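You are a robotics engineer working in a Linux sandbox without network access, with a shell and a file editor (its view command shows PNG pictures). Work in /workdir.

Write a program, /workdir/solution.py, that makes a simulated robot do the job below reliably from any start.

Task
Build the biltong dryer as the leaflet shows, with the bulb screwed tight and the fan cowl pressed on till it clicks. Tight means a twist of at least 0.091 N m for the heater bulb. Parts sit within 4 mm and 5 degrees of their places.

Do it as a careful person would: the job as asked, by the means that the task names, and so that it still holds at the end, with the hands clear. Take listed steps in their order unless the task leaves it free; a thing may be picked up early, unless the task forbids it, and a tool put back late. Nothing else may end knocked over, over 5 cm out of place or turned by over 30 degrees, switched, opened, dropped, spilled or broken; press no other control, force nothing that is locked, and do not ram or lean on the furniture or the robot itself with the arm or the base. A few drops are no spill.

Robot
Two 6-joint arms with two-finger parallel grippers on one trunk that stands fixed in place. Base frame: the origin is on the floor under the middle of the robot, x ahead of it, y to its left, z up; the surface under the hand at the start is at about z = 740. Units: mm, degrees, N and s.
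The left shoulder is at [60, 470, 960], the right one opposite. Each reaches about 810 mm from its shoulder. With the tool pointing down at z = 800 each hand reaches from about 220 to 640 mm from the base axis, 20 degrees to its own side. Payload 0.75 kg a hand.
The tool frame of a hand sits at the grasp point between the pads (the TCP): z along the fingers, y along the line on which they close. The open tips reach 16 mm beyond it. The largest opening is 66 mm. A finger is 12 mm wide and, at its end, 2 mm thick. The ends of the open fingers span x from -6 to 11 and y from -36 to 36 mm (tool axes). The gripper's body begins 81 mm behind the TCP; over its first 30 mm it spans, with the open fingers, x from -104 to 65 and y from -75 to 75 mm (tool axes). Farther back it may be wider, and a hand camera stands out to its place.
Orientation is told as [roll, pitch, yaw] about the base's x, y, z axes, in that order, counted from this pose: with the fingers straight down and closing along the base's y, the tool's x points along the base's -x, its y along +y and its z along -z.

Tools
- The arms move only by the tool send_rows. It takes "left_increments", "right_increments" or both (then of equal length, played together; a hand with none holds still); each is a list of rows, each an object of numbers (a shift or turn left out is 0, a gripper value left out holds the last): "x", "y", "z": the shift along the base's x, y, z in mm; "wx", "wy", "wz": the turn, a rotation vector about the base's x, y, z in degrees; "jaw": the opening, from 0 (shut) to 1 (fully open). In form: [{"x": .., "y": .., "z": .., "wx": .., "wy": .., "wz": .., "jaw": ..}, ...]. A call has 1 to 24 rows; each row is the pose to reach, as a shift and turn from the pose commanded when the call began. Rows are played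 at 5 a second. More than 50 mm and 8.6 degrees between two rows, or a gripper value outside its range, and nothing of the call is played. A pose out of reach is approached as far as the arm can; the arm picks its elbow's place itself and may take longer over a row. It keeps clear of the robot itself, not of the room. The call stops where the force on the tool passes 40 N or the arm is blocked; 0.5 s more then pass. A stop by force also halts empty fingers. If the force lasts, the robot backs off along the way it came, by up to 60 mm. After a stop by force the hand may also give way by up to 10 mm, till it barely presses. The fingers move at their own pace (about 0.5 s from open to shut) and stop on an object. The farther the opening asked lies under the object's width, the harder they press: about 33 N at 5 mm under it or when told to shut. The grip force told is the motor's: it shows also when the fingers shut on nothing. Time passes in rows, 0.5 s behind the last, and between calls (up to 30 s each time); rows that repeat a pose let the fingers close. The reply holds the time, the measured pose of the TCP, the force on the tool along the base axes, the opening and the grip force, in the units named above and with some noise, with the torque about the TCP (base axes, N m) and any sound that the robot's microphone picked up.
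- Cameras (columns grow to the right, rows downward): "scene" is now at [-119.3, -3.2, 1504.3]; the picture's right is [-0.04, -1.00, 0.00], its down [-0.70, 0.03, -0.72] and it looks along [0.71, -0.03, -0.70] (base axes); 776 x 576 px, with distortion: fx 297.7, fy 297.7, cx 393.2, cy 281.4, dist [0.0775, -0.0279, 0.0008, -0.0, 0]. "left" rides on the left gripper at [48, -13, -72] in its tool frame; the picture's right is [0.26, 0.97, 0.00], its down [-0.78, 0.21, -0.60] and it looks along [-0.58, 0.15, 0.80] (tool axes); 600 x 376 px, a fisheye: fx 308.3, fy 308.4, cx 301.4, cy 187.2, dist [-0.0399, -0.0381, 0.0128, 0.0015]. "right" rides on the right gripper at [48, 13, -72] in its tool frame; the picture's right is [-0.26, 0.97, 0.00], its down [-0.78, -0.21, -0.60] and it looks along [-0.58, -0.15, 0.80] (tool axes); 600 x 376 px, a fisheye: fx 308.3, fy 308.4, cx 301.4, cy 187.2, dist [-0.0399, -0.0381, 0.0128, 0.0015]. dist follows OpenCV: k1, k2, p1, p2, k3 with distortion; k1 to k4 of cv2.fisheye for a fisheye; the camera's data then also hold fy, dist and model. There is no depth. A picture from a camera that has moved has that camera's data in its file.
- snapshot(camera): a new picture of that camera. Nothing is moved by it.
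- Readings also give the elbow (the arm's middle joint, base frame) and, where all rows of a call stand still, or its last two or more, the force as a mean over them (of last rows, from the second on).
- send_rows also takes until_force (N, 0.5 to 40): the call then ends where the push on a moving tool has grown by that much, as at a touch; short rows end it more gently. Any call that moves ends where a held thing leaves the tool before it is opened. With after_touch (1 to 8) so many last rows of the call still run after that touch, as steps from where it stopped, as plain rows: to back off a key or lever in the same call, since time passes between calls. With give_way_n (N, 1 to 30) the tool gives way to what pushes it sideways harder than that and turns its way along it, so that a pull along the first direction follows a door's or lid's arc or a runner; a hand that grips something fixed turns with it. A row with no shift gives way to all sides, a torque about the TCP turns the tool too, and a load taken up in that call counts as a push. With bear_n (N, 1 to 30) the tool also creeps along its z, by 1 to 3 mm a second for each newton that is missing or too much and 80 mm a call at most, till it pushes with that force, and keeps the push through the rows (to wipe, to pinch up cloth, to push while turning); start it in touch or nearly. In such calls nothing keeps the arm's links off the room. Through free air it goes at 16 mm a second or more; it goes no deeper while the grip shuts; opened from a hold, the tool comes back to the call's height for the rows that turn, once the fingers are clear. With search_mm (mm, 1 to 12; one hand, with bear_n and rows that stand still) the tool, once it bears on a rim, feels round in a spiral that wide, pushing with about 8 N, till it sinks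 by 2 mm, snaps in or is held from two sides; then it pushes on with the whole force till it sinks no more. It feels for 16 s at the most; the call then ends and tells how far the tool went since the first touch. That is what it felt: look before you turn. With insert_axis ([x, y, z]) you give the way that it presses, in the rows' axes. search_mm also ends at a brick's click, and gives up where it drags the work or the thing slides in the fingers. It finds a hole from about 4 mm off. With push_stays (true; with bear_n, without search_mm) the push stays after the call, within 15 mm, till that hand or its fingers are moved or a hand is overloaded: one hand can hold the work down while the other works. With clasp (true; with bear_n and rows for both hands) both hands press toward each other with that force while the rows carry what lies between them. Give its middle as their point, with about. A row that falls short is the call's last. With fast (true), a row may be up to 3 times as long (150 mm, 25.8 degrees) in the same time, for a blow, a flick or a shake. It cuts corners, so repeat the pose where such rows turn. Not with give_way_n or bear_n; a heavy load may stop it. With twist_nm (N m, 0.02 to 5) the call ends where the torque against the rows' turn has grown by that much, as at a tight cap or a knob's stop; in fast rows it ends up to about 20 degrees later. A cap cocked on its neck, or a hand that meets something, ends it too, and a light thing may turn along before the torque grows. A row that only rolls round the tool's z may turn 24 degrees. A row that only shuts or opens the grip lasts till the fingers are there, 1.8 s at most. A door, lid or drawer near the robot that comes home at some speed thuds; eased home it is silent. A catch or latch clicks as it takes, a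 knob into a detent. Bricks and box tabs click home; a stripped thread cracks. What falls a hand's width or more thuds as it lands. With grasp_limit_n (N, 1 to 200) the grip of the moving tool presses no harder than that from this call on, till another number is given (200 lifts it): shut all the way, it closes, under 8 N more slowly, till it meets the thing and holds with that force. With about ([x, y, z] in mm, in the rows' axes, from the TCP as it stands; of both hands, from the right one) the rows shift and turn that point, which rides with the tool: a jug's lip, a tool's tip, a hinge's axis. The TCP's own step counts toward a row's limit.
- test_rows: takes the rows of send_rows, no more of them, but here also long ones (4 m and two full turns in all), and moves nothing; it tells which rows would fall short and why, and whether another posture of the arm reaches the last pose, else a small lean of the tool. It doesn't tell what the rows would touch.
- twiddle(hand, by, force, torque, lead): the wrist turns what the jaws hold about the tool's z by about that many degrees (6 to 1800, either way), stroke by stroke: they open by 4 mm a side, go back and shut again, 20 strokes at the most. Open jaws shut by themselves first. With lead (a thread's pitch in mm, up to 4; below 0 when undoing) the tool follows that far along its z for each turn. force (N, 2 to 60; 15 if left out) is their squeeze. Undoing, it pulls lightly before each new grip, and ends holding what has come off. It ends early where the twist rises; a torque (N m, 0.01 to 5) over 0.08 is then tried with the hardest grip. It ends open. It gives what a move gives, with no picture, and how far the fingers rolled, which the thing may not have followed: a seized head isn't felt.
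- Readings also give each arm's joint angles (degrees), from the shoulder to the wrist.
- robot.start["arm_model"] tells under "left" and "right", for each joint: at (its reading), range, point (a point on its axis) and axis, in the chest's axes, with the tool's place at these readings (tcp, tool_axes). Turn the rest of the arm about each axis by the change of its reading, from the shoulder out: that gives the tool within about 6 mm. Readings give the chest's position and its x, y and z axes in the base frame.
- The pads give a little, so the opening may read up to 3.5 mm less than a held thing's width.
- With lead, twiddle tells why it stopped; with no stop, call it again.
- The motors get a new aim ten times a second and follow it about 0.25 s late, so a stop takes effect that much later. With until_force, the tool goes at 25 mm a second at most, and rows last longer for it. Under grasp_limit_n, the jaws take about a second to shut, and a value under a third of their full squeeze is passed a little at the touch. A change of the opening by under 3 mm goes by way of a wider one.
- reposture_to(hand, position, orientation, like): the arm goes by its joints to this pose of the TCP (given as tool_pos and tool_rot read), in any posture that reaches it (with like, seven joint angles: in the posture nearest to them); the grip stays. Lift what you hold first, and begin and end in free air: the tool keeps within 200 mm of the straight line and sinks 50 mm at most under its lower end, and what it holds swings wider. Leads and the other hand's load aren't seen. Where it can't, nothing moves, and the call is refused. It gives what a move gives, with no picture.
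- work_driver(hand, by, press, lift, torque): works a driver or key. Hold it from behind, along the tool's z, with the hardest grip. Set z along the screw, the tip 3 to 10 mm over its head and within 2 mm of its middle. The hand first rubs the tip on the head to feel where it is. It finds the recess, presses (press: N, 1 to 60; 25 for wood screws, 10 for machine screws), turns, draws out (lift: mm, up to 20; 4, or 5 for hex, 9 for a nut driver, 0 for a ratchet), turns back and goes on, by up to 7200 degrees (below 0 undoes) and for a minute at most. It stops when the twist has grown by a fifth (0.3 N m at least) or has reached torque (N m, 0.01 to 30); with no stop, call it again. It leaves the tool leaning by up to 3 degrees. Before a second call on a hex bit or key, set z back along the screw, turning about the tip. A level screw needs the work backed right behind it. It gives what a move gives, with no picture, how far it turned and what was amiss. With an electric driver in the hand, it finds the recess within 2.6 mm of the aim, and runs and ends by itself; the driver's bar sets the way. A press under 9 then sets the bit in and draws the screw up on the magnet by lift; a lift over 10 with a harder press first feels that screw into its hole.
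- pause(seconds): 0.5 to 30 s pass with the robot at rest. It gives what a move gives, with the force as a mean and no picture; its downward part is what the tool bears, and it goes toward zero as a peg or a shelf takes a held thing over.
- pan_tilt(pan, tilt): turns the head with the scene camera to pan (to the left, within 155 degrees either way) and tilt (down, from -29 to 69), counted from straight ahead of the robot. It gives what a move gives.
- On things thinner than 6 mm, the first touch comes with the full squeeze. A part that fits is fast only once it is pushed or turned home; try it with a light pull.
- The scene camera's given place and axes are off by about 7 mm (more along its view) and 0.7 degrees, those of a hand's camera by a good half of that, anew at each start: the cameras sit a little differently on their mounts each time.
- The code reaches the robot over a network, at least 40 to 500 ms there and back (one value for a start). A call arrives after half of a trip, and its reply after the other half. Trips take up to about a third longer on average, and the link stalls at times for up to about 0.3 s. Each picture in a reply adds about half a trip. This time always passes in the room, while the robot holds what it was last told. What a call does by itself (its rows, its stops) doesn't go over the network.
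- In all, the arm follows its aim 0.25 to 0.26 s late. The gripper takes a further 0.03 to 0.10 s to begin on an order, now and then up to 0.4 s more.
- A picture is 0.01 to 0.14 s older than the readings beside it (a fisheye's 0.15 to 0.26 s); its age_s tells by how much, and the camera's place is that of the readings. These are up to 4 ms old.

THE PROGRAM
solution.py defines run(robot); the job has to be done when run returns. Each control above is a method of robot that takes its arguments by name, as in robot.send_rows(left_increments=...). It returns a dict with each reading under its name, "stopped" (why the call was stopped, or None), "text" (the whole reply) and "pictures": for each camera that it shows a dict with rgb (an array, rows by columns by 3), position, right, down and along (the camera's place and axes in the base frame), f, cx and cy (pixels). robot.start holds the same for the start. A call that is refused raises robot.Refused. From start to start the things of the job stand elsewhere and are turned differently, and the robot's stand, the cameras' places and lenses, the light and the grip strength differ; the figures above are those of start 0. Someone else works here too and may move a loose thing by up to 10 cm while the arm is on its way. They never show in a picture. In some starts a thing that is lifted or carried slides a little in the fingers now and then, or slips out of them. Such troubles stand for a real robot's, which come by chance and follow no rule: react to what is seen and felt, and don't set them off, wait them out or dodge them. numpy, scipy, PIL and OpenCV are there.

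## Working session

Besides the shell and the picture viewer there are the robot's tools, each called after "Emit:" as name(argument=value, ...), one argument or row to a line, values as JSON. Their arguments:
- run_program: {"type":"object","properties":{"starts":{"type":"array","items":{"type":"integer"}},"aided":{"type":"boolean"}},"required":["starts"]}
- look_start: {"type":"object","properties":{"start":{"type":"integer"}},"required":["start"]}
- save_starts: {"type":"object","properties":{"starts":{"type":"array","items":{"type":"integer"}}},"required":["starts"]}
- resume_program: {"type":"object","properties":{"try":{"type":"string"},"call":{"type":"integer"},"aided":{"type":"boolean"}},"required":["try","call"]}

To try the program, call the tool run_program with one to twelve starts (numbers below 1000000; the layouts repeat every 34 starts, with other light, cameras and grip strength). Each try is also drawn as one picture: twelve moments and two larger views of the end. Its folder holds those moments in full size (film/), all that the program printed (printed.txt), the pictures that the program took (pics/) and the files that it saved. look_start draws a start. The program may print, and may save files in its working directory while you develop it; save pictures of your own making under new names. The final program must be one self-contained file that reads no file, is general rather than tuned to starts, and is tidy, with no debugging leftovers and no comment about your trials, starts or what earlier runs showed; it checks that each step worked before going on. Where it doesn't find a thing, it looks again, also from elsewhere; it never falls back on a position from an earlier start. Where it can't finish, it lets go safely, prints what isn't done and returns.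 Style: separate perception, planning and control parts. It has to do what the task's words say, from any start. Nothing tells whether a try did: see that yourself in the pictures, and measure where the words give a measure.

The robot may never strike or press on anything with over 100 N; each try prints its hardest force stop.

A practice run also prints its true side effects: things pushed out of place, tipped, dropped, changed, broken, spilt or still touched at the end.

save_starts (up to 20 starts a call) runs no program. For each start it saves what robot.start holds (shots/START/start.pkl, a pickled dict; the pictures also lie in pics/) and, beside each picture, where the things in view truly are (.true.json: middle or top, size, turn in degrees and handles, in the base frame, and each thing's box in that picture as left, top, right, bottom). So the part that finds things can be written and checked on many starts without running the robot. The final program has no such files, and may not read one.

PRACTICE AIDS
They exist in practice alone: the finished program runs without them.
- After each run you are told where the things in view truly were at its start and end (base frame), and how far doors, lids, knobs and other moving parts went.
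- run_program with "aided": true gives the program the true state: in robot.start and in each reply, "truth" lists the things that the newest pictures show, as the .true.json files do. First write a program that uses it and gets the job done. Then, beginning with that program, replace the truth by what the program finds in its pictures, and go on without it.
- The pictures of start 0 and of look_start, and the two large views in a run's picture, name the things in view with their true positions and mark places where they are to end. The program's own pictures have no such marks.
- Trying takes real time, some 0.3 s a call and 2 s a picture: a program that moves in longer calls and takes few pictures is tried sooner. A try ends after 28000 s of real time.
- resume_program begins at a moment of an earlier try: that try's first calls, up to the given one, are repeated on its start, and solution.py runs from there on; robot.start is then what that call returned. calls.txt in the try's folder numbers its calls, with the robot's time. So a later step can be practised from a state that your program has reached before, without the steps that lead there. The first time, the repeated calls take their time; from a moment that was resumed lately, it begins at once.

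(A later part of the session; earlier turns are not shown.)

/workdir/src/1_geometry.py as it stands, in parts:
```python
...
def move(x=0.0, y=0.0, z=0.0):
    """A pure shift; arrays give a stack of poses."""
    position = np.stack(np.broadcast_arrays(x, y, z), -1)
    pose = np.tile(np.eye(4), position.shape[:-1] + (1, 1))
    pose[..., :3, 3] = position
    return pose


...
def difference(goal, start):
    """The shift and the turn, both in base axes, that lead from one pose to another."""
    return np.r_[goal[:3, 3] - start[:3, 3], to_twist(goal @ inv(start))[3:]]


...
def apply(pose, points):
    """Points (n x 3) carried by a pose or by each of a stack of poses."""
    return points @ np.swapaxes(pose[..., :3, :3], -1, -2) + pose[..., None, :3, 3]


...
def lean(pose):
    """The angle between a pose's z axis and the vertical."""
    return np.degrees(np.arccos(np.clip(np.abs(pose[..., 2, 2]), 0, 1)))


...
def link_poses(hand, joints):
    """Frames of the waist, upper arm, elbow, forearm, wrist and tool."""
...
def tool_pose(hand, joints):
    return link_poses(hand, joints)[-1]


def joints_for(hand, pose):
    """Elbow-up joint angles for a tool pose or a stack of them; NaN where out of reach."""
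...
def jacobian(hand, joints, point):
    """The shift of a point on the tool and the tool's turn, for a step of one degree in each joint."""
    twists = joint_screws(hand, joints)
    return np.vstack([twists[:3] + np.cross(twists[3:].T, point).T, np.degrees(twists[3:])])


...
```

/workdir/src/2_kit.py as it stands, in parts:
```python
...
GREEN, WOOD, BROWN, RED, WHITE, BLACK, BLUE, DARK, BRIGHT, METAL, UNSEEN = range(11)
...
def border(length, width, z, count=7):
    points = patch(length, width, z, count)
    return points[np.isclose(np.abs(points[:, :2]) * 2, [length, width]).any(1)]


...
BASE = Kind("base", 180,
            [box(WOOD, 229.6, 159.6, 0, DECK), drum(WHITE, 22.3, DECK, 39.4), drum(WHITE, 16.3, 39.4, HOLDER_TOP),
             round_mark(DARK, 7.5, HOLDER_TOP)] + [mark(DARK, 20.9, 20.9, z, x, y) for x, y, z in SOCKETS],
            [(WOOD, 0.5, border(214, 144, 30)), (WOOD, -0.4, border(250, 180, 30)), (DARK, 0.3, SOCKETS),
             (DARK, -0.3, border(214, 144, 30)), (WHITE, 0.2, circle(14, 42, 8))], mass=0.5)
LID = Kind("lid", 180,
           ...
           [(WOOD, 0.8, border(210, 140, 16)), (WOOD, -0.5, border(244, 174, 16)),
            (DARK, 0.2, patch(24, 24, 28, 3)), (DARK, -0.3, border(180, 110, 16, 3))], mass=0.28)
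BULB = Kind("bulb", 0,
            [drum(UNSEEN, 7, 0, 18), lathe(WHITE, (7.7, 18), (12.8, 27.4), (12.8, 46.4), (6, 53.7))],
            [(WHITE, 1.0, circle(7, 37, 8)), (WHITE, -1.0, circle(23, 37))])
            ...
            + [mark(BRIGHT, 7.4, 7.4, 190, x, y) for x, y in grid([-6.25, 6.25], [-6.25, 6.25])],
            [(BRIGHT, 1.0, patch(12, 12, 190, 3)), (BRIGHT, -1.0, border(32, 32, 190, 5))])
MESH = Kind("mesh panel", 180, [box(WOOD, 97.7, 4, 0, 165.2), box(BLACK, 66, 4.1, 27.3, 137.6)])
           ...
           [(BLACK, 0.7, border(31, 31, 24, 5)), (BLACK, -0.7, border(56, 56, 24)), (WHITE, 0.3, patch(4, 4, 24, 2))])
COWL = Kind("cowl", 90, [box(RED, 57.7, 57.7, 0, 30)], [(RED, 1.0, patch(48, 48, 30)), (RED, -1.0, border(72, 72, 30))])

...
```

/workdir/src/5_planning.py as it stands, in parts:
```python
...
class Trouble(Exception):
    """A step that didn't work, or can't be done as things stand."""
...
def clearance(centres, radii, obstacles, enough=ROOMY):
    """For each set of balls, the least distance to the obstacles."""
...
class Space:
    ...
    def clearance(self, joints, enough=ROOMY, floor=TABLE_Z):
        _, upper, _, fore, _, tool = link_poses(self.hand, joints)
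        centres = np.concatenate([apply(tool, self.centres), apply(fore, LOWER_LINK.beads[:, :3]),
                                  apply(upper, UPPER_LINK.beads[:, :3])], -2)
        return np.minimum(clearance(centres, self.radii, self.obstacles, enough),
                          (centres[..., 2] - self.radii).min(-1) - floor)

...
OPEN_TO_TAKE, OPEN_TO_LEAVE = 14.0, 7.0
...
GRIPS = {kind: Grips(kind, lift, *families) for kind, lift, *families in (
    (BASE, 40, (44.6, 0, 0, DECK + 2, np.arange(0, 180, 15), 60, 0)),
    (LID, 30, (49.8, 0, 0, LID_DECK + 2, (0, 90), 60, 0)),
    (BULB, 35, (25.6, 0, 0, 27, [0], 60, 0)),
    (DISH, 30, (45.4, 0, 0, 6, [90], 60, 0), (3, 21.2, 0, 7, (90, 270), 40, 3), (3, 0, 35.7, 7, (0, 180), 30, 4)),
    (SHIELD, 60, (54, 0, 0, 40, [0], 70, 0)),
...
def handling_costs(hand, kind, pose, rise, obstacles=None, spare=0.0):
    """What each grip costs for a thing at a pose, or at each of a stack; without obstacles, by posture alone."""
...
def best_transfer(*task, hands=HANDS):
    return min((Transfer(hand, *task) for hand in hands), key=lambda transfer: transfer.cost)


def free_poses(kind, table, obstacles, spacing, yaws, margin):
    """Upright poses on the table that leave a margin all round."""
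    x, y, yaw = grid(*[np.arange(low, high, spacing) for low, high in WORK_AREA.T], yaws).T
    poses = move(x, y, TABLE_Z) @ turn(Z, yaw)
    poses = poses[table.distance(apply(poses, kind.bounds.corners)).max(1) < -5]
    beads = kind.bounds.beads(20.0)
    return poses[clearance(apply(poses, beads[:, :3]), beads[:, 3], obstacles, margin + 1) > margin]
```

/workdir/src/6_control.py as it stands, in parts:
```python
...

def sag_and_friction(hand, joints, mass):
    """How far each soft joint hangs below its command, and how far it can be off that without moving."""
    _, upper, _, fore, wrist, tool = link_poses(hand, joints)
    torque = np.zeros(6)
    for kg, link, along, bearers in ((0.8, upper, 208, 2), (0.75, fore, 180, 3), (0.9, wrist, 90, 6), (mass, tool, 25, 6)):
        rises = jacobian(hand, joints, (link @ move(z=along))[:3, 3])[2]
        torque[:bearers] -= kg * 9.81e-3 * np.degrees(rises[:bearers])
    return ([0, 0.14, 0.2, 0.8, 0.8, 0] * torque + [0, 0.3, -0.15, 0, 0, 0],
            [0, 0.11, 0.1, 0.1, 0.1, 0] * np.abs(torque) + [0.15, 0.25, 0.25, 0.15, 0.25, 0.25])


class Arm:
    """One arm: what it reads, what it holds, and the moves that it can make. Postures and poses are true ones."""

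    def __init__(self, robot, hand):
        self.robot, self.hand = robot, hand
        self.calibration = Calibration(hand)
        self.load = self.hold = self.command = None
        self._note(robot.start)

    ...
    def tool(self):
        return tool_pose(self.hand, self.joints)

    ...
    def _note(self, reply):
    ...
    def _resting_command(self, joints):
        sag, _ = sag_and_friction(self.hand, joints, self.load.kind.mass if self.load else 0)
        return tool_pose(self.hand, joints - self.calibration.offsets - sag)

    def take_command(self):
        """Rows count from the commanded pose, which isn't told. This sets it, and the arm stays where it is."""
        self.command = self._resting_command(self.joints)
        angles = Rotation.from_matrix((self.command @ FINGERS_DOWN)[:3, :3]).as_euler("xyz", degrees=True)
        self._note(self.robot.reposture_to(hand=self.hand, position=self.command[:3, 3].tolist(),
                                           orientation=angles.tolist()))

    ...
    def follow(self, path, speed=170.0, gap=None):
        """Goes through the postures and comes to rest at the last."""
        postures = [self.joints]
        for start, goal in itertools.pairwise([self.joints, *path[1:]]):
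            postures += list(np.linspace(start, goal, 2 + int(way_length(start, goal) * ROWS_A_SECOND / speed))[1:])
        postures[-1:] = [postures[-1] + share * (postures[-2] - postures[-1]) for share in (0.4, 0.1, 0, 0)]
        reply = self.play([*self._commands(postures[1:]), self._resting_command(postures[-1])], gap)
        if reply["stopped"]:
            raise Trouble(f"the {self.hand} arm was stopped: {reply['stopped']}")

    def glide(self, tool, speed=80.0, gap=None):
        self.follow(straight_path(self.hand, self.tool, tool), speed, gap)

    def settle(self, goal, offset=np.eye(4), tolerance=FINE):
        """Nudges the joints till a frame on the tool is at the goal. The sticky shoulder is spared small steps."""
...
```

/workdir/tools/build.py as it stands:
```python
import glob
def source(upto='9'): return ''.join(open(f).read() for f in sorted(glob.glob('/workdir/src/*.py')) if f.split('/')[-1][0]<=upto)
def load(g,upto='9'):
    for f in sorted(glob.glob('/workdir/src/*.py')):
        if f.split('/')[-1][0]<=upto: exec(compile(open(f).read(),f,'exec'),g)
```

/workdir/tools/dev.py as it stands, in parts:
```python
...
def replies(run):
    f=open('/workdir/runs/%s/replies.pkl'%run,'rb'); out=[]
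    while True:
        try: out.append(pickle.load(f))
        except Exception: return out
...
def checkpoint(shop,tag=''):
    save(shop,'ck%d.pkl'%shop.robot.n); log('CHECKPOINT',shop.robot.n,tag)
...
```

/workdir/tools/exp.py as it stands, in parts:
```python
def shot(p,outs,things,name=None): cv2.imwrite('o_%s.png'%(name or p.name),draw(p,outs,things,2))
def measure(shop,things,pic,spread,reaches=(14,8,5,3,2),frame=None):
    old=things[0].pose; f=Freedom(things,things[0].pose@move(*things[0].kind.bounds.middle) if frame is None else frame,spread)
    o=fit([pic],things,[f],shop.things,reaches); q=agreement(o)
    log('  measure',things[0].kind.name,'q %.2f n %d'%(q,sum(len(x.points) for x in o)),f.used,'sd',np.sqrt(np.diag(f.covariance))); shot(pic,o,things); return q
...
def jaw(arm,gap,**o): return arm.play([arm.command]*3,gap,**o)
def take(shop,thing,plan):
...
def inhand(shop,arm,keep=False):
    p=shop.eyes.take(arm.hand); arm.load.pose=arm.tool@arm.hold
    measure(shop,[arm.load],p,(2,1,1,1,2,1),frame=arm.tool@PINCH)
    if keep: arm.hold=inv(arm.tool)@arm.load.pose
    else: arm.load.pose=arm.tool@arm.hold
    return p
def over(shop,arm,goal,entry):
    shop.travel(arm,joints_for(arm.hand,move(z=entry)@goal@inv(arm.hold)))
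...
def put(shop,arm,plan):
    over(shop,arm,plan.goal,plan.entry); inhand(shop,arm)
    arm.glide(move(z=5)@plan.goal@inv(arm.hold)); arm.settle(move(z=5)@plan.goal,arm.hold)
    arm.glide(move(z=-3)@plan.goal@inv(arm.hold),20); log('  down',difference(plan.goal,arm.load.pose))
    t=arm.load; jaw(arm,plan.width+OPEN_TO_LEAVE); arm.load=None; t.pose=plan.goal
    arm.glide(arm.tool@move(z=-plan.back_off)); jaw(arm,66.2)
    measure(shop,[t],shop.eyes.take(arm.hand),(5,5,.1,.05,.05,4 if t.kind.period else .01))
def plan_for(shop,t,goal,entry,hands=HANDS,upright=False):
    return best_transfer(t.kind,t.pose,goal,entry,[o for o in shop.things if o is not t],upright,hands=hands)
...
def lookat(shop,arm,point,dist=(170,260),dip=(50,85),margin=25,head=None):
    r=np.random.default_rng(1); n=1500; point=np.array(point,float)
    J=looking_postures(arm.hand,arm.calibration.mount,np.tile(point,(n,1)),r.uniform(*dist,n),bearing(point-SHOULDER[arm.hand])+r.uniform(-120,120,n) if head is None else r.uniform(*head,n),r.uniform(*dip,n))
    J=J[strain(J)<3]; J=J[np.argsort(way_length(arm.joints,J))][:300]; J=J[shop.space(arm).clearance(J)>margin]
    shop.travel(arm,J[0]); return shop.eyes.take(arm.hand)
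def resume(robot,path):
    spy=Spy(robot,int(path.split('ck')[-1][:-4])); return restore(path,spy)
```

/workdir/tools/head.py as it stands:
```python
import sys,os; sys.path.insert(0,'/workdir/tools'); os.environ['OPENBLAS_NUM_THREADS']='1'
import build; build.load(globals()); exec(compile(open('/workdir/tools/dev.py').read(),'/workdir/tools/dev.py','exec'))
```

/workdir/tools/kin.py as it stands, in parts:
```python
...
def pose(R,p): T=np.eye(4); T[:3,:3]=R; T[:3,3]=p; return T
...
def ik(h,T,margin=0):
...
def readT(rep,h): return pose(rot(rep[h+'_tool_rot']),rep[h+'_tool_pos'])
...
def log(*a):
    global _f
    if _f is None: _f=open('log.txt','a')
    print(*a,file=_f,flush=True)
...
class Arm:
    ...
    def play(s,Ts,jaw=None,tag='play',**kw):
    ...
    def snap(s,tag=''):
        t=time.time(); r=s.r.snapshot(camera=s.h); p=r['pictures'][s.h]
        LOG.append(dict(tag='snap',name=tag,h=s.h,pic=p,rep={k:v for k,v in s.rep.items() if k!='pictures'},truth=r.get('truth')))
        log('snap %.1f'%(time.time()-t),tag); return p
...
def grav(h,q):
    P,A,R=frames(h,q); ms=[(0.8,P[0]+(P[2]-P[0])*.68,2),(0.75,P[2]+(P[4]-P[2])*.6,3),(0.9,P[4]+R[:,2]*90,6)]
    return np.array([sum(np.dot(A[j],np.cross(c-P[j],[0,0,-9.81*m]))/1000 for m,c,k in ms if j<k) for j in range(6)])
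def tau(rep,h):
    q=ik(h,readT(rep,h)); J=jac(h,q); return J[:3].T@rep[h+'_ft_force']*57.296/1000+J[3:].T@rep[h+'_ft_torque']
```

```bash
cd /workdir; cat > solution.py <<'E'
exec(open('/workdir/tools/head.py').read()); exec(open('/workdir/tools/exp.py').read())
import kin
def ramp(arm,ds):
    q=arm.reading.copy(); log('R %.0f g %.1f'%(norm((arm.tool[:3,3]-SHOULDER['left'])[:2]),kin.grav('left',q)[1]))
    for d in ds:
        rep=arm.play([tool_pose('left',q-[0,d,.6,0,.3,0])]*3)
        log('   d',d,'dq2 %.2f'%(arm.reading[1]-q[1]),'tau',kin.tau(rep,'left'),arm.reading-joints_for('left',arm.command),rep['stopped'] or '')
def run(robot):
    shop=resume(robot,'010_start0/ck66.pkl'); shop.robot.n=80
    for a in shop.arms.values(): a._note(robot.start)
    base,=shop.all(BASE); arm=shop.arms['left']
    arm.take_command(); T0=arm.tool
    arm.follow([arm.joints,arm.joints-[0,0,4,0,-4,0]])
    ramp(arm,[2,3,4,5,6,7,8,9,4,2,1.5,1,.5,0,-.5])
    arm.glide(T0); arm.glide(move(-120,0)@T0); arm.follow([arm.joints,arm.joints-[0,0,5,0,-5,0]])
    ramp(arm,[2,3,4,5,6,7,8,9,4,2,1.5,1,.5,0,-.5])
    arm.glide(move(-120,0)@T0); jaw(arm,66.2); arm.glide(move(-120,0,50)@T0); arm.glide(move(0,0,30)@T0)
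    ramp(arm,[2,2.5,3,3.5,4,5,6,4,3,2.5,2,1])
E
```

```text
(no output)
```

Emit:
resume_program(
  try="010_start0",
  call=80,
  aided=true,
)

```text
start 0: the program crashed; ended at 195 s after 18 calls; force stops 5, the hardest at 40 N; side effects: bd cowl on the floor; bd base is still touched; picture: runs/013_start0/film.png
truly, at the start (base frame, mm): dryer base middle [495.0, 11.0, 765.0], turned -88.0 degrees; corner post middle [585.0, -200.0, 845.0], turned -90.0 degrees; corner post middle [585.0, -260.0, 845.0], turned -90.0 degrees; corner post middle [585.0, -320.0, 845.0], turned -90.0 degrees; corner post middle [585.0, -380.0, 845.0], turned -90.0 degrees; notched pane middle [649.0, 240.0, 837.0], turned -80.0 degrees; mesh panel middle [571.0, 226.0, 837.0], turned -80.0 degrees; notched pane middle [689.0, 247.0, 837.0], turned -80.0 degrees; mesh panel middle [610.0, 233.0, 837.0], turned -80.0 degrees; hanging rod middle [648.0, -123.0, 745.0], turned 85.0 degrees; hanging rod middle [524.0, -183.0, 745.0], turned 92.0 degrees; hanging rod middle [368.0, -274.0, 745.0], turned 105.0 degrees; bulb shield middle [416.0, -459.0, 773.0], turned -170.0 degrees; drip dish middle [335.0, -81.0, 749.0], turned -174.0 degrees; drip dish middle [331.0, -333.0, 749.0], turned -14.0 degrees; dryer lid middle [387.0, 274.0, 754.0], turned -95.0 degrees
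truly, at the end (base frame, mm): dryer base middle [496.0, 10.0, 765.0], turned -88.0 degrees; corner post middle [585.0, -200.0, 845.0], turned -90.0 degrees; corner post middle [585.0, -260.0, 845.0], turned -90.0 degrees; corner post middle [585.0, -320.0, 845.0], turned -90.0 degrees; corner post middle [585.0, -380.0, 845.0], turned -90.0 degrees; notched pane middle [649.0, 240.0, 837.0], turned -80.0 degrees; mesh panel middle [571.0, 226.0, 837.0], turned -80.0 degrees; notched pane middle [689.0, 247.0, 837.0], turned -80.0 degrees; mesh panel middle [610.0, 233.0, 837.0], turned -80.0 degrees; hanging rod middle [648.0, -123.0, 745.0], turned 85.0 degrees; hanging rod middle [524.0, -183.0, 745.0], turned 92.0 degrees; hanging rod middle [368.0, -274.0, 745.0], turned 105.0 degrees; bulb shield middle [416.0, -459.0, 773.0], turned -170.0 degrees; drip dish middle [335.0, -81.0, 749.0], turned -174.0 degrees; drip dish middle [331.0, -333.0, 749.0], turned -14.0 degrees; dryer lid middle [387.0, 274.0, 754.0], turned -95.0 degrees
Traceback (most recent call last):
  File "solution.py", line 15, in run
    arm.glide(T0); arm.glide(move(-120,0)@T0); arm.follow([arm.joints,arm.joints-[0,0,5,0,-5,0]])
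    ~~~~~~~~~^^^^
  File "/workdir/src/6_control.py", line 99, in glide
    self.follow(straight_path(self.hand, self.tool, tool), speed, gap)
    ~~~~~~~~~~~^^^^^^^^^^^^^^^^^^^^^^^^^^^^^^^^^^^^^^^^^^^^^^^^^^^^^^^
  File "/workdir/src/6_control.py", line 96, in follow
    raise Trouble(f"the {self.hand} arm was stopped: {reply['stopped']}")
<run_path>.Trouble: the left arm was stopped: stopped in row 5 (left hand): the force on the tool passed its limit at 40 N (the readings are from after the stop); the commanded pose is now the measured one
```

```bash
cd /workdir; d=$(ls -d runs/* | tail -1); echo $d; grep -v '^#' $d/log.txt | cut -c1-160
```

```text
runs/013_start0
R 634 g 10.1
   d 2 dq2 0.03 tau [-0.69  4.01  4.8   0.05  3.02 -0.1 ] [ 0.02  2.03  0.51 -0.04  0.61  0.11] 
   d 3 dq2 -0.08 tau [-0.76  6.41  4.99  0.2   1.91 -0.05] [0.02 2.92 0.69 0.01 0.4  0.1 ] 
   d 4 dq2 0.06 tau [ 1.41  4.41 -1.72  0.18 -3.34 -0.08] [0.03 4.06 0.39 0.23 0.61 0.14] 
   d 5 dq2 -0.06 tau [ 1.17  5.2  -2.36  0.19 -4.2  -0.03] [ 0.02  4.94  0.54  0.23  0.34 -0.13] 
   d 6 dq2 -0.12 tau [ 0.92  8.65 -0.04  0.5  -3.75  0.02] [ 0.03  5.88  0.55  0.12  0.43 -0.08] 
   d 7 dq2 -0.20 tau [ 0.89  0.47 -1.31  0.01 -1.33 -0.08] [ 0.  0.  0. -0.  0.  0.] stopped in row 3 (left hand): the force on the tool passed its limit at 40 
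   d 8 dq2 -0.11 tau [ 0.51  0.15 -0.85 -0.11 -0.7  -0.11] [ 0. -0.  0.  0.  0.  0.] stopped in row 3 (left hand): the force on the tool passed its limit at 40 
   d 9 dq2 -0.11 tau [-0.51  1.38  0.21 -0.02 -0.4   0.02] [ 0. -0.  0. -0. -0.  0.] stopped in row 5 (left hand): the force on the tool passed its limit at 40 
   d 4 dq2 -0.19 tau [ 0.94  0.75 -0.92  0.08 -1.29 -0.08] [-0.  0. -0.  0.  0. -0.] stopped in row 3 (left hand): the force on the tool passed its limit at 40 
   d 2 dq2 -0.06 tau [-0.23  6.32  3.86  0.42  1.03  0.04] [ 0.04  1.94  0.07 -0.13  0.63  0.11] 
   d 1.5 dq2 -0.11 tau [ 0.43  2.79 -0.06  0.05 -1.01 -0.06] [ 0.02  1.39  0.15 -0.07  0.47  0.07] 
   d 1 dq2 -0.09 tau [-0.48  8.38  9.97  0.54  5.64 -0.07] [ 0.04  0.91 -0.05 -0.03  0.54  0.13] 
   d 0.5 dq2 -0.11 tau [ 1.15  0.24 -1.94  0.16 -1.72  0.01] [ 0.01  0.39  0.24 -0.12  0.05 -0.15] 
   d 0 dq2 -0.04 tau [ 0.37  0.51 -0.66  0.14 -0.76  0.02] [-0.01 -0.04  0.26 -0.07  0.04 -0.19] 
   d -0.5 dq2 0.58 tau [-1.86  7.7  10.6   0.31  6.52 -0.04] [-0.05  0.08  0.43  0.01  0.41 -0.28] 
```

```bash
cd /workdir; python - <<'E'
exec(open('/workdir/tools/head.py').read())
import kin
for run in ('013_start0','011_start0'):
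  for n,k,r in replies(run)[1:18]:
    if n!='snapshot': print(r['left_ft_force'],r['left_ft_torque'],r.get('left_mean force'),r['left_joint angles'],r['left_grasp_force'],kin.tau(r,'left'))
L=pickle.load(open('runs/008_start6/log.pkl','rb')); A=[];B=[]
for e in L:
    if e['tag']=='c': A.append(kin.ik('left',kin.readT(e['rep'],'left'))-kin.ik('left',e['cmd'])); B.append(kin.tau(e['rep'],'left'))
A=np.array(A);B=np.array(B)
for j in range(6): p=np.polyfit(A[:,j],B[:,j],1); print(j,p,(np.polyval(p,A[:,j])-B[:,j]).std(),A[:,j].min(),A[:,j].max())
E
```

```text
[-7.5, 8.8, -0.8] [-0.03, -0.37, -0.01] None [50.7, 55.8, 0.0, 54.4, -13.3, 50.8, -153.3] 33.3 [-0.26  2.21  3.36 -0.05  1.98 -0.05]
[8.7, -10.2, -2.8] [0.32, 0.31, 0.07] None [50.7, 55.9, 0.0, 50.4, -13.3, 54.5, -153.2] 33.2 [ 0.26  0.22 -2.16 -0.03 -1.89 -0.01]
[-7.9, 10.1, -2.6] [0.43, 0.16, 0.03] [-13.93, 17.68, -4.89] [50.7, 55.9, 0.0, 50.4, -13.3, 54.8, -153.2] 32.9 [-0.69  4.01  4.8   0.05  3.02 -0.1 ]
[-4.4, 6.7, -8.4] [-0.08, -0.1, -0.07] [-5.03, 7.07, -8.35] [50.7, 55.9, 0.0, 50.3, -13.2, 54.8, -153.1] 32.9 [-0.76  6.41  4.99  0.2   1.91 -0.05]
[14.1, -18.7, -11.9] [0.37, 0.08, 0.04] [11.6, -14.62, -12.11] [50.7, 55.9, 0.0, 50.3, -13.0, 54.8, -153.0] 32.9 [ 1.41  4.41 -1.72  0.18 -3.34 -0.08]
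[18.4, -22.9, -14.4] [0.37, 0.19, 0.08] [17.55, -21.91, -14.74] [50.7, 55.8, 0.0, 50.3, -13.0, 54.6, -153.3] 33.1 [ 1.17  5.2  -2.36  0.19 -4.2  -0.03]
[16.6, -20.1, -19.8] [-0.13, 0.02, -0.03] [15.99, -18.59, -19.81] [50.7, 55.8, 0.0, 50.3, -13.1, 54.7, -153.3] 32.8 [ 0.92  8.65 -0.04  0.5  -3.75  0.02]
[5.0, -7.5, -2.5] [0.25, 0.04, 0.0] [20.19, -24.35, -21.27] [50.7, 55.8, 0.0, 50.5, -13.0, 54.8, -153.3] 32.4 [ 0.89  0.47 -1.31  0.01 -1.33 -0.08]
[3.3, -4.8, -1.1] [0.37, 0.07, 0.01] None [50.7, 55.7, 0.0, 50.8, -13.1, 54.6, -153.1] 32.9 [ 0.51  0.15 -0.85 -0.11 -0.7  -0.11]
[2.7, -1.7, -2.9] [-0.08, 0.03, -0.02] [19.41, -23.45, -28.06] [50.7, 55.8, 0.0, 49.2, -13.2, 55.2, -153.0] 33.0 [-0.51  1.38  0.21 -0.02 -0.4   0.02]
[3.6, -5.9, -3.0] [-0.07, -0.18, -0.08] [20.39, -25.71, -10.94] [50.7, 55.7, 0.0, 50.1, -13.2, 54.4, -153.2] 33.3 [ 0.94  0.75 -0.92  0.08 -1.29 -0.08]
[-0.7, 1.2, -9.3] [0.08, 0.19, 0.04] [-1.43, 1.87, -8.88] [50.7, 55.7, 0.0, 50.0, -13.4, 54.8, -153.1] 33.0 [-0.23  6.32  3.86  0.42  1.03  0.04]
[6.1, -7.8, -5.9] [0.44, 0.2, 0.08] [4.3, -6.06, -7.25] [50.7, 55.7, 0.0, 50.0, -13.4, 54.7, -153.1] 33.7 [ 0.43  2.79 -0.06  0.05 -1.01 -0.06]
[-19.4, 22.4, -6.9] [-0.18, -0.29, -0.1] [-13.39, 15.96, -6.26] [50.7, 55.7, 0.0, 49.9, -13.3, 54.8, -153.1] 33.3 [-0.48  8.38  9.97  0.54  5.64 -0.07]
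[6.9, -10.4, -2.5] [0.38, 0.26, 0.12] [5.53, -8.13, -3.18] [50.6, 55.8, 0.0, 50.1, -13.3, 54.3, -153.5] 33.0 [ 1.15  0.24 -1.94  0.16 -1.72  0.01]
[3.3, -4.5, -1.8] [0.09, 0.17, 0.03] [3.19, -3.42, -1.76] [50.6, 55.8, 0.0, 50.2, -13.3, 54.2, -153.5] 33.2 [ 0.37  0.51 -0.66  0.14 -0.76  0.02]
[-21.4, 27.7, -4.1] [-0.25, -0.23, -0.1] [-19.37, 24.1, -4.02] [50.6, 56.5, 0.0, 50.1, -13.3, 54.7, -153.5] 32.7 [-1.86  7.7  10.6   0.31  6.52 -0.04]
[-8.4, 11.0, -1.7] [-0.01, 0.34, -0.09] None [50.7, 55.8, 0.0, 54.4, -13.4, 50.8, -153.1] 33.2 [-0.7   3.62  4.79  0.38  2.88 -0.03]
[4.5, -4.5, -6.2] [0.18, 0.21, 0.1] None [50.7, 55.8, 0.0, 53.5, -13.4, 51.6, -153.4] 32.7 [-0.27  3.15  0.65  0.12 -0.5   0.06]
[-10.6, 12.0, -5.1] [0.13, 0.01, -0.01] None [50.7, 55.8, 0.0, 52.0, -13.2, 52.8, -153.9] 32.9 [-0.18  5.86  6.33  0.37  3.41 -0.05]
[1.0, -2.0, -7.9] [-0.11, -0.04, -0.03] None [50.7, 55.8, 0.0, 51.2, -12.7, 53.6, -154.5] 32.6 [ 0.42  4.58  2.1   0.35 -0.04  0.  ]
[11.5, -15.2, -6.1] [0.3, 0.33, 0.06] None [50.8, 55.8, 0.0, 50.4, -12.7, 54.2, -154.3] 33.0 [ 1.06  1.51 -2.47  0.21 -2.76 -0.  ]
[14.8, -17.2, -6.9] [0.32, 0.3, 0.06] None [50.8, 55.7, 0.0, 50.2, -12.5, 54.4, -154.2] 33.4 [ 0.36  1.51 -3.14 -0.03 -3.35 -0.01]
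[6.6, -8.4, -5.0] [0.31, 0.34, 0.05] None [50.8, 55.7, 0.0, 49.0, -12.4, 55.1, -154.7] 32.9 [ 0.45  2.16 -0.53  0.18 -1.22 -0.01]
[12.7, -14.6, -5.3] [0.33, 0.32, 0.06] None [50.8, 55.7, 0.0, 48.0, -12.4, 55.6, -154.5] 32.9 [ 0.23  1.28 -2.53 -0.03 -2.77 -0.01]
[12.3, -17.2, -5.3] [0.44, 0.18, 0.06] None [50.8, 55.7, 0.0, 47.1, -12.4, 56.0, -154.8] 33.3 [ 1.55  1.16 -2.86  0.11 -3.12 -0.08]
[-6.1, 7.4, -8.2] [0.1, -0.21, 0.06] None [50.8, 58.9, 0.0, 48.6, -12.9, 51.6, -154.0] 33.0 [-0.36  6.87  5.5   0.18  2.31 -0.02]
[-8.6, 11.4, -2.7] [-0.31, -0.27, -0.07] None [50.8, 58.9, 0.0, 47.8, -12.2, 54.9, -154.5] 32.5 [-0.77  3.71  4.42  0.11  2.46  0.  ]
[-16.0, 19.6, -6.8] [-0.15, 0.01, -0.05] None [50.8, 58.9, 0.0, 47.7, -12.3, 54.9, -154.4] 32.8 [-0.82  8.48  9.16  0.56  5.06  0.01]
[11.2, -14.1, 1.5] [-0.04, -0.27, 0.01] None [50.8, 59.7, 0.0, 47.3, -12.9, 53.1, -153.7] 32.9 [ 0.78 -4.25 -5.62 -0.38 -3.65 -0.02]
[-19.0, 23.5, -5.0] [-0.24, -0.07, -0.03] None [50.8, 59.7, 0.0, 47.0, -13.1, 53.1, -153.6] 33.4 [-1.12  8.13  9.7   0.56  5.74  0.05]
[4.5, -5.8, -2.1] [0.25, -0.02, -0.05] None [50.8, 59.6, 0.0, 45.6, -12.2, 56.9, -154.4] 32.9 [ 0.42  0.32 -1.03 -0.15 -1.1  -0.13]
[-7.1, 9.2, -5.1] [0.05, 0.12, -0.01] None [50.9, 59.7, 0.0, 45.6, -12.4, 56.8, -154.2] 32.7 [-0.6   5.3   4.99  0.29  2.61 -0.01]
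0 [1.23 0.04] 0.26583609931200625 -0.24350927863534366 0.15459989292470766
1 [ 0.93 -0.86] 1.2273669381617458 0.0627899287833884 2.444782356970137
2 [ 7.31 -2.34] 1.825593090190226 -0.30934734862175617 0.9321680702675366
3 [ 0.23 -0.02] 0.12401979522365371 -0.28050861138600747 0.33545337447346735
4 [ 2.27 -0.47] 1.5152380250504327 -0.3418780323513033 0.4776601745459317
5 [ 0.06 -0.  ] 0.04153548262760098 -0.45782939093894015 0.35057510374617085
```

```bash
cd /workdir; cat > solution.py <<'E'
exec(open('/workdir/tools/head.py').read()); exec(open('/workdir/tools/exp.py').read())
import kin
def ramp(arm,ds):
    h=arm.hand; q=arm.reading.copy(); log('R %.0f g %.1f'%(norm((arm.tool[:3,3]-SHOULDER[h])[:2]),kin.grav(h,q)[1]),q); out=[]
    for d in ds:
        rep=arm.play([tool_pose(h,q-[0,d,.8,0,.3+.8*kin.grav(h,q)[4],0])]*2)
        out.append('%.1f:%.2f(%.0f)%s'%(d,arm.reading[1]-q[1],rep[h+'_ft_force'][2],'S' if rep['stopped'] else ''))
        if rep['stopped'] or arm.reading[1]-q[1]<-1.2: break
    log(*out); arm.play([arm._resting_command(arm.joints)])
def run(robot):
    shop=resume(robot,'010_start0/ck66.pkl'); shop.robot.n=80
    for a in shop.arms.values(): a._note(robot.start)
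    base,=shop.all(BASE); arm=shop.arms['left']; r=shop.arms['right']; r.take_command()
    arm.take_command(); T0=arm.tool; D=[2,2.4,2.7,3,3.3,3.6,4,4.5,5,6]
    for x in (-85,-105,-125):
        arm.glide(move(x,20)@T0); arm.follow([arm.joints,arm.joints-[0,0,5,0,-5,0]]); ramp(arm,D)
    for bend,tilt in ((60,0),(45,20),(40,45),(30,60),(25,85)):
        try:
            r.follow([r.joints,np.array([-8,70-bend/2-11,bend+11,0,110-bend/2-tilt,0])])
            r.follow([r.joints,np.array([-8,85-bend/2-11,bend+11,0,95-bend/2-min(tilt,65),0])]); ramp(r,D)
        except Trouble as e: log(e)
E
```

```text
(no output)
```

Emit:
resume_program(
  try="010_start0",
  call=80,
  aided=true,
)

```text
start 0: the program ran to its end; ended at 292 s after 95 calls; force stops 0; side effects: bd cowl on the floor; bd base is still touched; picture: runs/014_start0/film.png
truly, at the start (base frame, mm): dryer base middle [495.0, 11.0, 765.0], turned -88.0 degrees; corner post middle [585.0, -200.0, 845.0], turned -90.0 degrees; corner post middle [585.0, -260.0, 845.0], turned -90.0 degrees; corner post middle [585.0, -320.0, 845.0], turned -90.0 degrees; corner post middle [585.0, -380.0, 845.0], turned -90.0 degrees; notched pane middle [649.0, 240.0, 837.0], turned -80.0 degrees; mesh panel middle [571.0, 226.0, 837.0], turned -80.0 degrees; notched pane middle [689.0, 247.0, 837.0], turned -80.0 degrees; mesh panel middle [610.0, 233.0, 837.0], turned -80.0 degrees; hanging rod middle [648.0, -123.0, 745.0], turned 85.0 degrees; hanging rod middle [524.0, -183.0, 745.0], turned 92.0 degrees; hanging rod middle [368.0, -274.0, 745.0], turned 105.0 degrees; bulb shield middle [416.0, -459.0, 773.0], turned -170.0 degrees; drip dish middle [335.0, -81.0, 749.0], turned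 -174.0 degrees; drip dish middle [331.0, -333.0, 749.0], turned -14.0 degrees; dryer lid middle [387.0, 274.0, 754.0], turned -95.0 degrees
truly, at the end (base frame, mm): dryer base middle [388.0, 16.0, 802.0], turned -86.0 degrees; corner post middle [585.0, -200.0, 845.0], turned -90.0 degrees; corner post middle [585.0, -260.0, 845.0], turned -90.0 degrees; corner post middle [585.0, -320.0, 845.0], turned -90.0 degrees; corner post middle [585.0, -380.0, 845.0], turned -90.0 degrees; notched pane middle [649.0, 240.0, 837.0], turned -80.0 degrees; mesh panel middle [571.0, 226.0, 837.0], turned -80.0 degrees; notched pane middle [689.0, 247.0, 837.0], turned -80.0 degrees; mesh panel middle [610.0, 233.0, 837.0], turned -80.0 degrees; hanging rod middle [648.0, -123.0, 745.0], turned 85.0 degrees; hanging rod middle [524.0, -183.0, 745.0], turned 92.0 degrees; hanging rod middle [368.0, -274.0, 745.0], turned 105.0 degrees; bulb shield middle [416.0, -459.0, 773.0], turned -170.0 degrees; drip dish middle [275.0, -74.0, 749.0], turned -177.0 degrees; drip dish middle [331.0, -333.0, 749.0], turned -14.0 degrees; dryer lid middle [387.0, 274.0, 754.0], turned -95.0 degrees
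```

```bash
cd /workdir; d=$(ls -d runs/* | tail -1); echo $d; grep -v '^#' $d/log.txt | cut -c1-200
```

```text
runs/014_start0
R 570 g 9.0 [  55.89   42.34   76.71  -18.55   43.27 -142.34]
2.0:-0.06(-7) 2.4:-0.05(-7) 2.7:-0.01(-10) 3.0:-0.06(-9) 3.3:-0.06(-11) 3.6:-0.08(-12) 4.0:-0.15(-14) 4.5:-0.20(-15) 5.0:-0.27(-18) 6.0:-0.27(-21)
R 561 g 8.8 [  58.     40.39   80.    -19.98   41.91 -138.74]
2.0:0.03(-7) 2.4:0.02(-8) 2.7:0.03(-9) 3.0:0.03(-9) 3.3:0.00(-12) 3.6:-0.03(-13) 4.0:-0.06(-15) 4.5:-0.07(-16) 5.0:-0.18(-17) 6.0:-0.22(-23)
R 550 g 8.7 [  60.23   38.63   83.18  -21.4    41.09 -135.56]
2.0:0.01(-6) 2.4:0.00(-7) 2.7:0.01(-9) 3.0:0.01(-10) 3.3:-0.03(-12) 3.6:-0.01(-13) 4.0:-0.08(-16) 4.5:-0.31(-15) 5.0:-0.70(-16) 6.0:-1.62(-15)
R 522 g 9.0 [-7.69 43.96 71.42 -0.67 64.54  1.5 ]
2.0:-0.07(-4) 2.4:-0.10(-5) 2.7:-0.19(-5) 3.0:-0.22(-7) 3.3:-0.52(-8) 3.6:-0.64(-7) 4.0:-1.20(-5)
R 628 g 9.9 [-7.73 52.05 55.16 -0.51 52.7   1.41]
2.0:-0.03(-3) 2.4:-0.02(-4) 2.7:-0.07(-5) 3.0:-0.09(-6) 3.3:-0.10(-6) 3.6:-1.01(-4) 4.0:-1.36(-4)
R 709 g 10.4 [-7.69 53.89 51.41 -0.73 29.39  1.98]
2.0:0.03(-2) 2.4:0.03(-5) 2.7:0.02(-6) 3.0:-0.01(-7) 3.3:-0.17(-6) 3.6:-0.35(-5) 4.0:-1.09(-4) 4.5:-1.74(-3)
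R 759 g 10.8 [-7.65 59.26 40.06  0.27 19.65  1.08]
2.0:-0.04(-1) 2.4:-0.07(-1) 2.7:0.05(-2) 3.0:-0.02(-5) 3.3:-0.19(-6) 3.6:-0.77(-3) 4.0:-1.18(-4) 4.5:-1.68(-4)
R 773 g 11.0 [-7.82 61.36 35.   -0.15 17.41  1.26]
2.0:0.17(-2) 2.4:0.12(0) 2.7:-0.11(-2) 3.0:-0.12(-3) 3.3:-0.34(-5) 3.6:-0.70(-3) 4.0:-1.07(-3) 4.5:-1.34(-8)
```

```bash
cd /workdir; python - <<'E'
p='/workdir/src/6_control.py'; s=open(p).read()
i=s.index('def sag_and_friction'); j=s.index('class Arm:')
s=s[:i]+'''def sag_and_friction(hand, joints, mass):
    """How far each soft joint hangs below its command, and how far it can be off that without moving."""
    _, upper, _, fore, wrist, tool = link_poses(hand, joints)
    torque = np.zeros(6)
    for kg, link, along, bearers in ((0.5, upper, 208, 2), (0.47, fore, 180, 3), (0.56, wrist, 90, 6), (mass, tool, 25, 6)):
        rises = jacobian(hand, joints, (link @ move(z=along))[:3, 3])[2]
        torque[:bearers] -= kg * 9.81e-3 * np.degrees(rises[:bearers])
    return ([0, 0.22, 0.32, 1.3, 1.3, 0] * torque + [0, 0.3, -0.15, 0, 0, 0],
            [0, 0.185, 0.16, 0.16, 0.16, 0] * np.abs(torque) + [0.15, 0.25, 0.25, 0.15, 0.25, 0.25])


'''+s[j:]
s=s.replace("(0.4, 0.1, 0, 0)]","(0.4, 0.1, 0, 0, 0)]")
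open(p,'w').write(s)
p='/workdir/src/2_kit.py'; s=open(p).read()
s=s.replace("mass=0.5)","mass=0.0)").replace("mass=0.28","mass=0.36").replace("border(32, 32, 190, 5))])","border(32, 32, 190, 5))], mass=0.1)").replace("box(RED, 57.7, 57.7, 0, 30)","box(RED, 58, 58, 0, 31.5)")
open(p,'w').write(s)
E
cat >> src/5_planning.py <<'E'


def resting_place(kind, pose, goal, entry, table, obstacles, keep_out=(), upright=False):
    """A free pose on the table that a thing can be taken to, and from which it best gets on to its goal."""
    grips = GRIPS[kind]
    poses = free_poses(kind, table, obstacles + list(keep_out), 20, np.arange(0, kind.period or 1, 15), 14)
    reach = np.array([norm(poses[:, :2, 3] - SHOULDER[hand][:2], axis=1) for hand in HANDS])
    chance = np.random.default_rng(0)
    poses = np.concatenate([chance.permutation(poses[(reach.min(0) > 260) & (within < 660)])[:70]
                            for within in (reach.max(0), reach.min(0))])
    to, on = [], []
    for hand in HANDS:
        there = handling_costs(hand, kind, poses, grips.lift).min(1) + grips.costs
        to.append(there + handling_costs(hand, kind, pose, grips.lift, obstacles, OPEN_TO_TAKE).min(0))
        on.append(there + handling_costs(hand, kind, goal, entry).min(0) + 99 * upright * (lean(grips.poses[0]) > 1))
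    beads = kind.bounds.beads(20.0)
    crowding = -clearance(apply(poses, beads[:, :3]), beads[:, 3], obstacles + list(keep_out), 60) / 20
    later = np.minimum(np.min(on, (0, 2)), 30) + crowding
    order = np.argsort(np.min(to, (0, 2)) + later)
    for batch in np.array_split(order, 1 + len(order) // 6):
        choices = [(best_transfer(kind, pose, poses[i], grips.lift, obstacles), later[i]) for i in batch]
        if any(np.isfinite(transfer.cost) for transfer, _ in choices):
            return min(choices, key=lambda choice: choice[0].cost + choice[1])[0]
    raise Trouble(f"there is no place to set the {kind.name} down")
E
cat >> tools/exp.py <<'E'
def fetch(shop,t,goal,entry,hands=HANDS,upright=False):
    plan=plan_for(shop,t,goal,entry,hands,upright)
    if plan.cost>8:
        plan=resting_place(t.kind,t.pose,goal,entry,shop.table,[o for o in shop.things if o is not t],upright=upright); log('RELAY',plan.goal[:3,3])
        put(shop,take(shop,t,plan),plan); plan=plan_for(shop,t,goal,entry,hands,upright)
    arm=take(shop,t,plan); over(shop,arm,plan.goal,plan.entry); p=inhand(shop,arm); shop.plan=plan
    base,=shop.all(BASE); old=base.pose; measure(shop,[base],p,(2,2,.1,.05,.05,.5),(8,5,3,2)); plan.goal=base.pose@inv(old)@plan.goal
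    return arm,plan
def hover(arm,plan,z):
    arm.glide(move(z=z)@plan.goal@inv(arm.hold)); arm.settle(move(z=z)@plan.goal,arm.hold)
def down(arm,plan,z,v=20):
    try: arm.glide(move(z=z)@plan.goal@inv(arm.hold),v)
    except Trouble as e: log(e)
    log('  down',difference(arm.load.pose,plan.goal))
E
cat > solution.py <<'E'
exec(open('/workdir/tools/head.py').read()); exec(open('/workdir/tools/exp.py').read())
def run(robot):
    shop=resume(robot,'009_start7/ck33.pkl')
    base,=shop.all(BASE)
    arm,plan=fetch(shop,shop.all(BULB)[0],base.pose@move(z=40),35,upright=True)
    hover(arm,plan,14); down(arm,plan,-8); inhand(shop,arm)
    checkpoint(shop)
    r=shop.arms['right']; p=lookat(shop,r,base.pose[:3,3]+[0,0,50],(170,230),(25,40)); shot(p,[],shop.things)
    checkpoint(shop)
    for i in range(3):
        rep=arm._note(shop.robot.twiddle(hand=arm.hand,by=360,force=15,torque=.12,lead=2.8)); log(rep['text'][-400:], difference(arm.load.pose,plan.goal))
        shot(shop.eyes.take('right'),[],[base])
E
```

```text
(no output)
```

Emit:
resume_program(
  try="009_start7",
  call=33,
  aided=true,
)

```text
start 7: the program ran to its end; ended at 300 s after 64 calls; force stops 0; side effects: bd bulb is still touched; picture: runs/015_start7/film.png
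truly, at the start (base frame, mm): dryer base middle [470.0, 150.0, 765.0], turned -90.0 degrees; corner post middle [618.0, -44.0, 845.0], turned -79.0 degrees; corner post middle [629.0, -103.0, 845.0], turned -79.0 degrees; corner post middle [640.0, -162.0, 845.0], turned -79.0 degrees; corner post middle [652.0, -221.0, 845.0], turned -79.0 degrees; notched pane middle [562.0, 480.0, 837.0], turned -89.0 degrees; mesh panel middle [482.0, 479.0, 837.0], turned -89.0 degrees; notched pane middle [602.0, 480.0, 837.0], turned -89.0 degrees; mesh panel middle [522.0, 479.0, 837.0], turned -89.0 degrees; hanging rod middle [649.0, 76.0, 745.0], turned -32.0 degrees; hanging rod middle [381.0, -79.0, 752.0], turned 155.0 degrees; hanging rod middle [364.0, -345.0, 745.0], turned -148.0 degrees; bulb shield middle [556.0, -353.0, 773.0], turned -28.0 degrees; drip dish middle [319.0, 24.0, 749.0], turned -63.0 degrees; drip dish middle [319.0, -209.0, 749.0], turned -47.0 degrees; dryer lid middle [350.0, 428.0, 754.0], turned -88.0 degrees
truly, at the end (base frame, mm): dryer base middle [471.0, 143.0, 765.0], turned -92.0 degrees; corner post middle [618.0, -44.0, 845.0], turned -79.0 degrees; corner post middle [629.0, -103.0, 845.0], turned -79.0 degrees; corner post middle [640.0, -162.0, 845.0], turned -79.0 degrees; corner post middle [652.0, -221.0, 845.0], turned -79.0 degrees; notched pane middle [562.0, 480.0, 837.0], turned -89.0 degrees; mesh panel middle [482.0, 479.0, 837.0], turned -89.0 degrees; notched pane middle [602.0, 480.0, 837.0], turned -89.0 degrees; mesh panel middle [522.0, 479.0, 837.0], turned -89.0 degrees; hanging rod middle [649.0, 76.0, 745.0], turned -32.0 degrees; hanging rod middle [381.0, -79.0, 752.0], turned 155.0 degrees; hanging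 rod middle [364.0, -345.0, 745.0], turned -148.0 degrees; bulb shield middle [556.0, -353.0, 773.0], turned -28.0 degrees; drip dish middle [319.0, 24.0, 749.0], turned -63.0 degrees; drip dish middle [319.0, -209.0, 749.0], turned -47.0 degrees; dryer lid middle [350.0, 428.0, 754.0], turned -88.0 degrees
```

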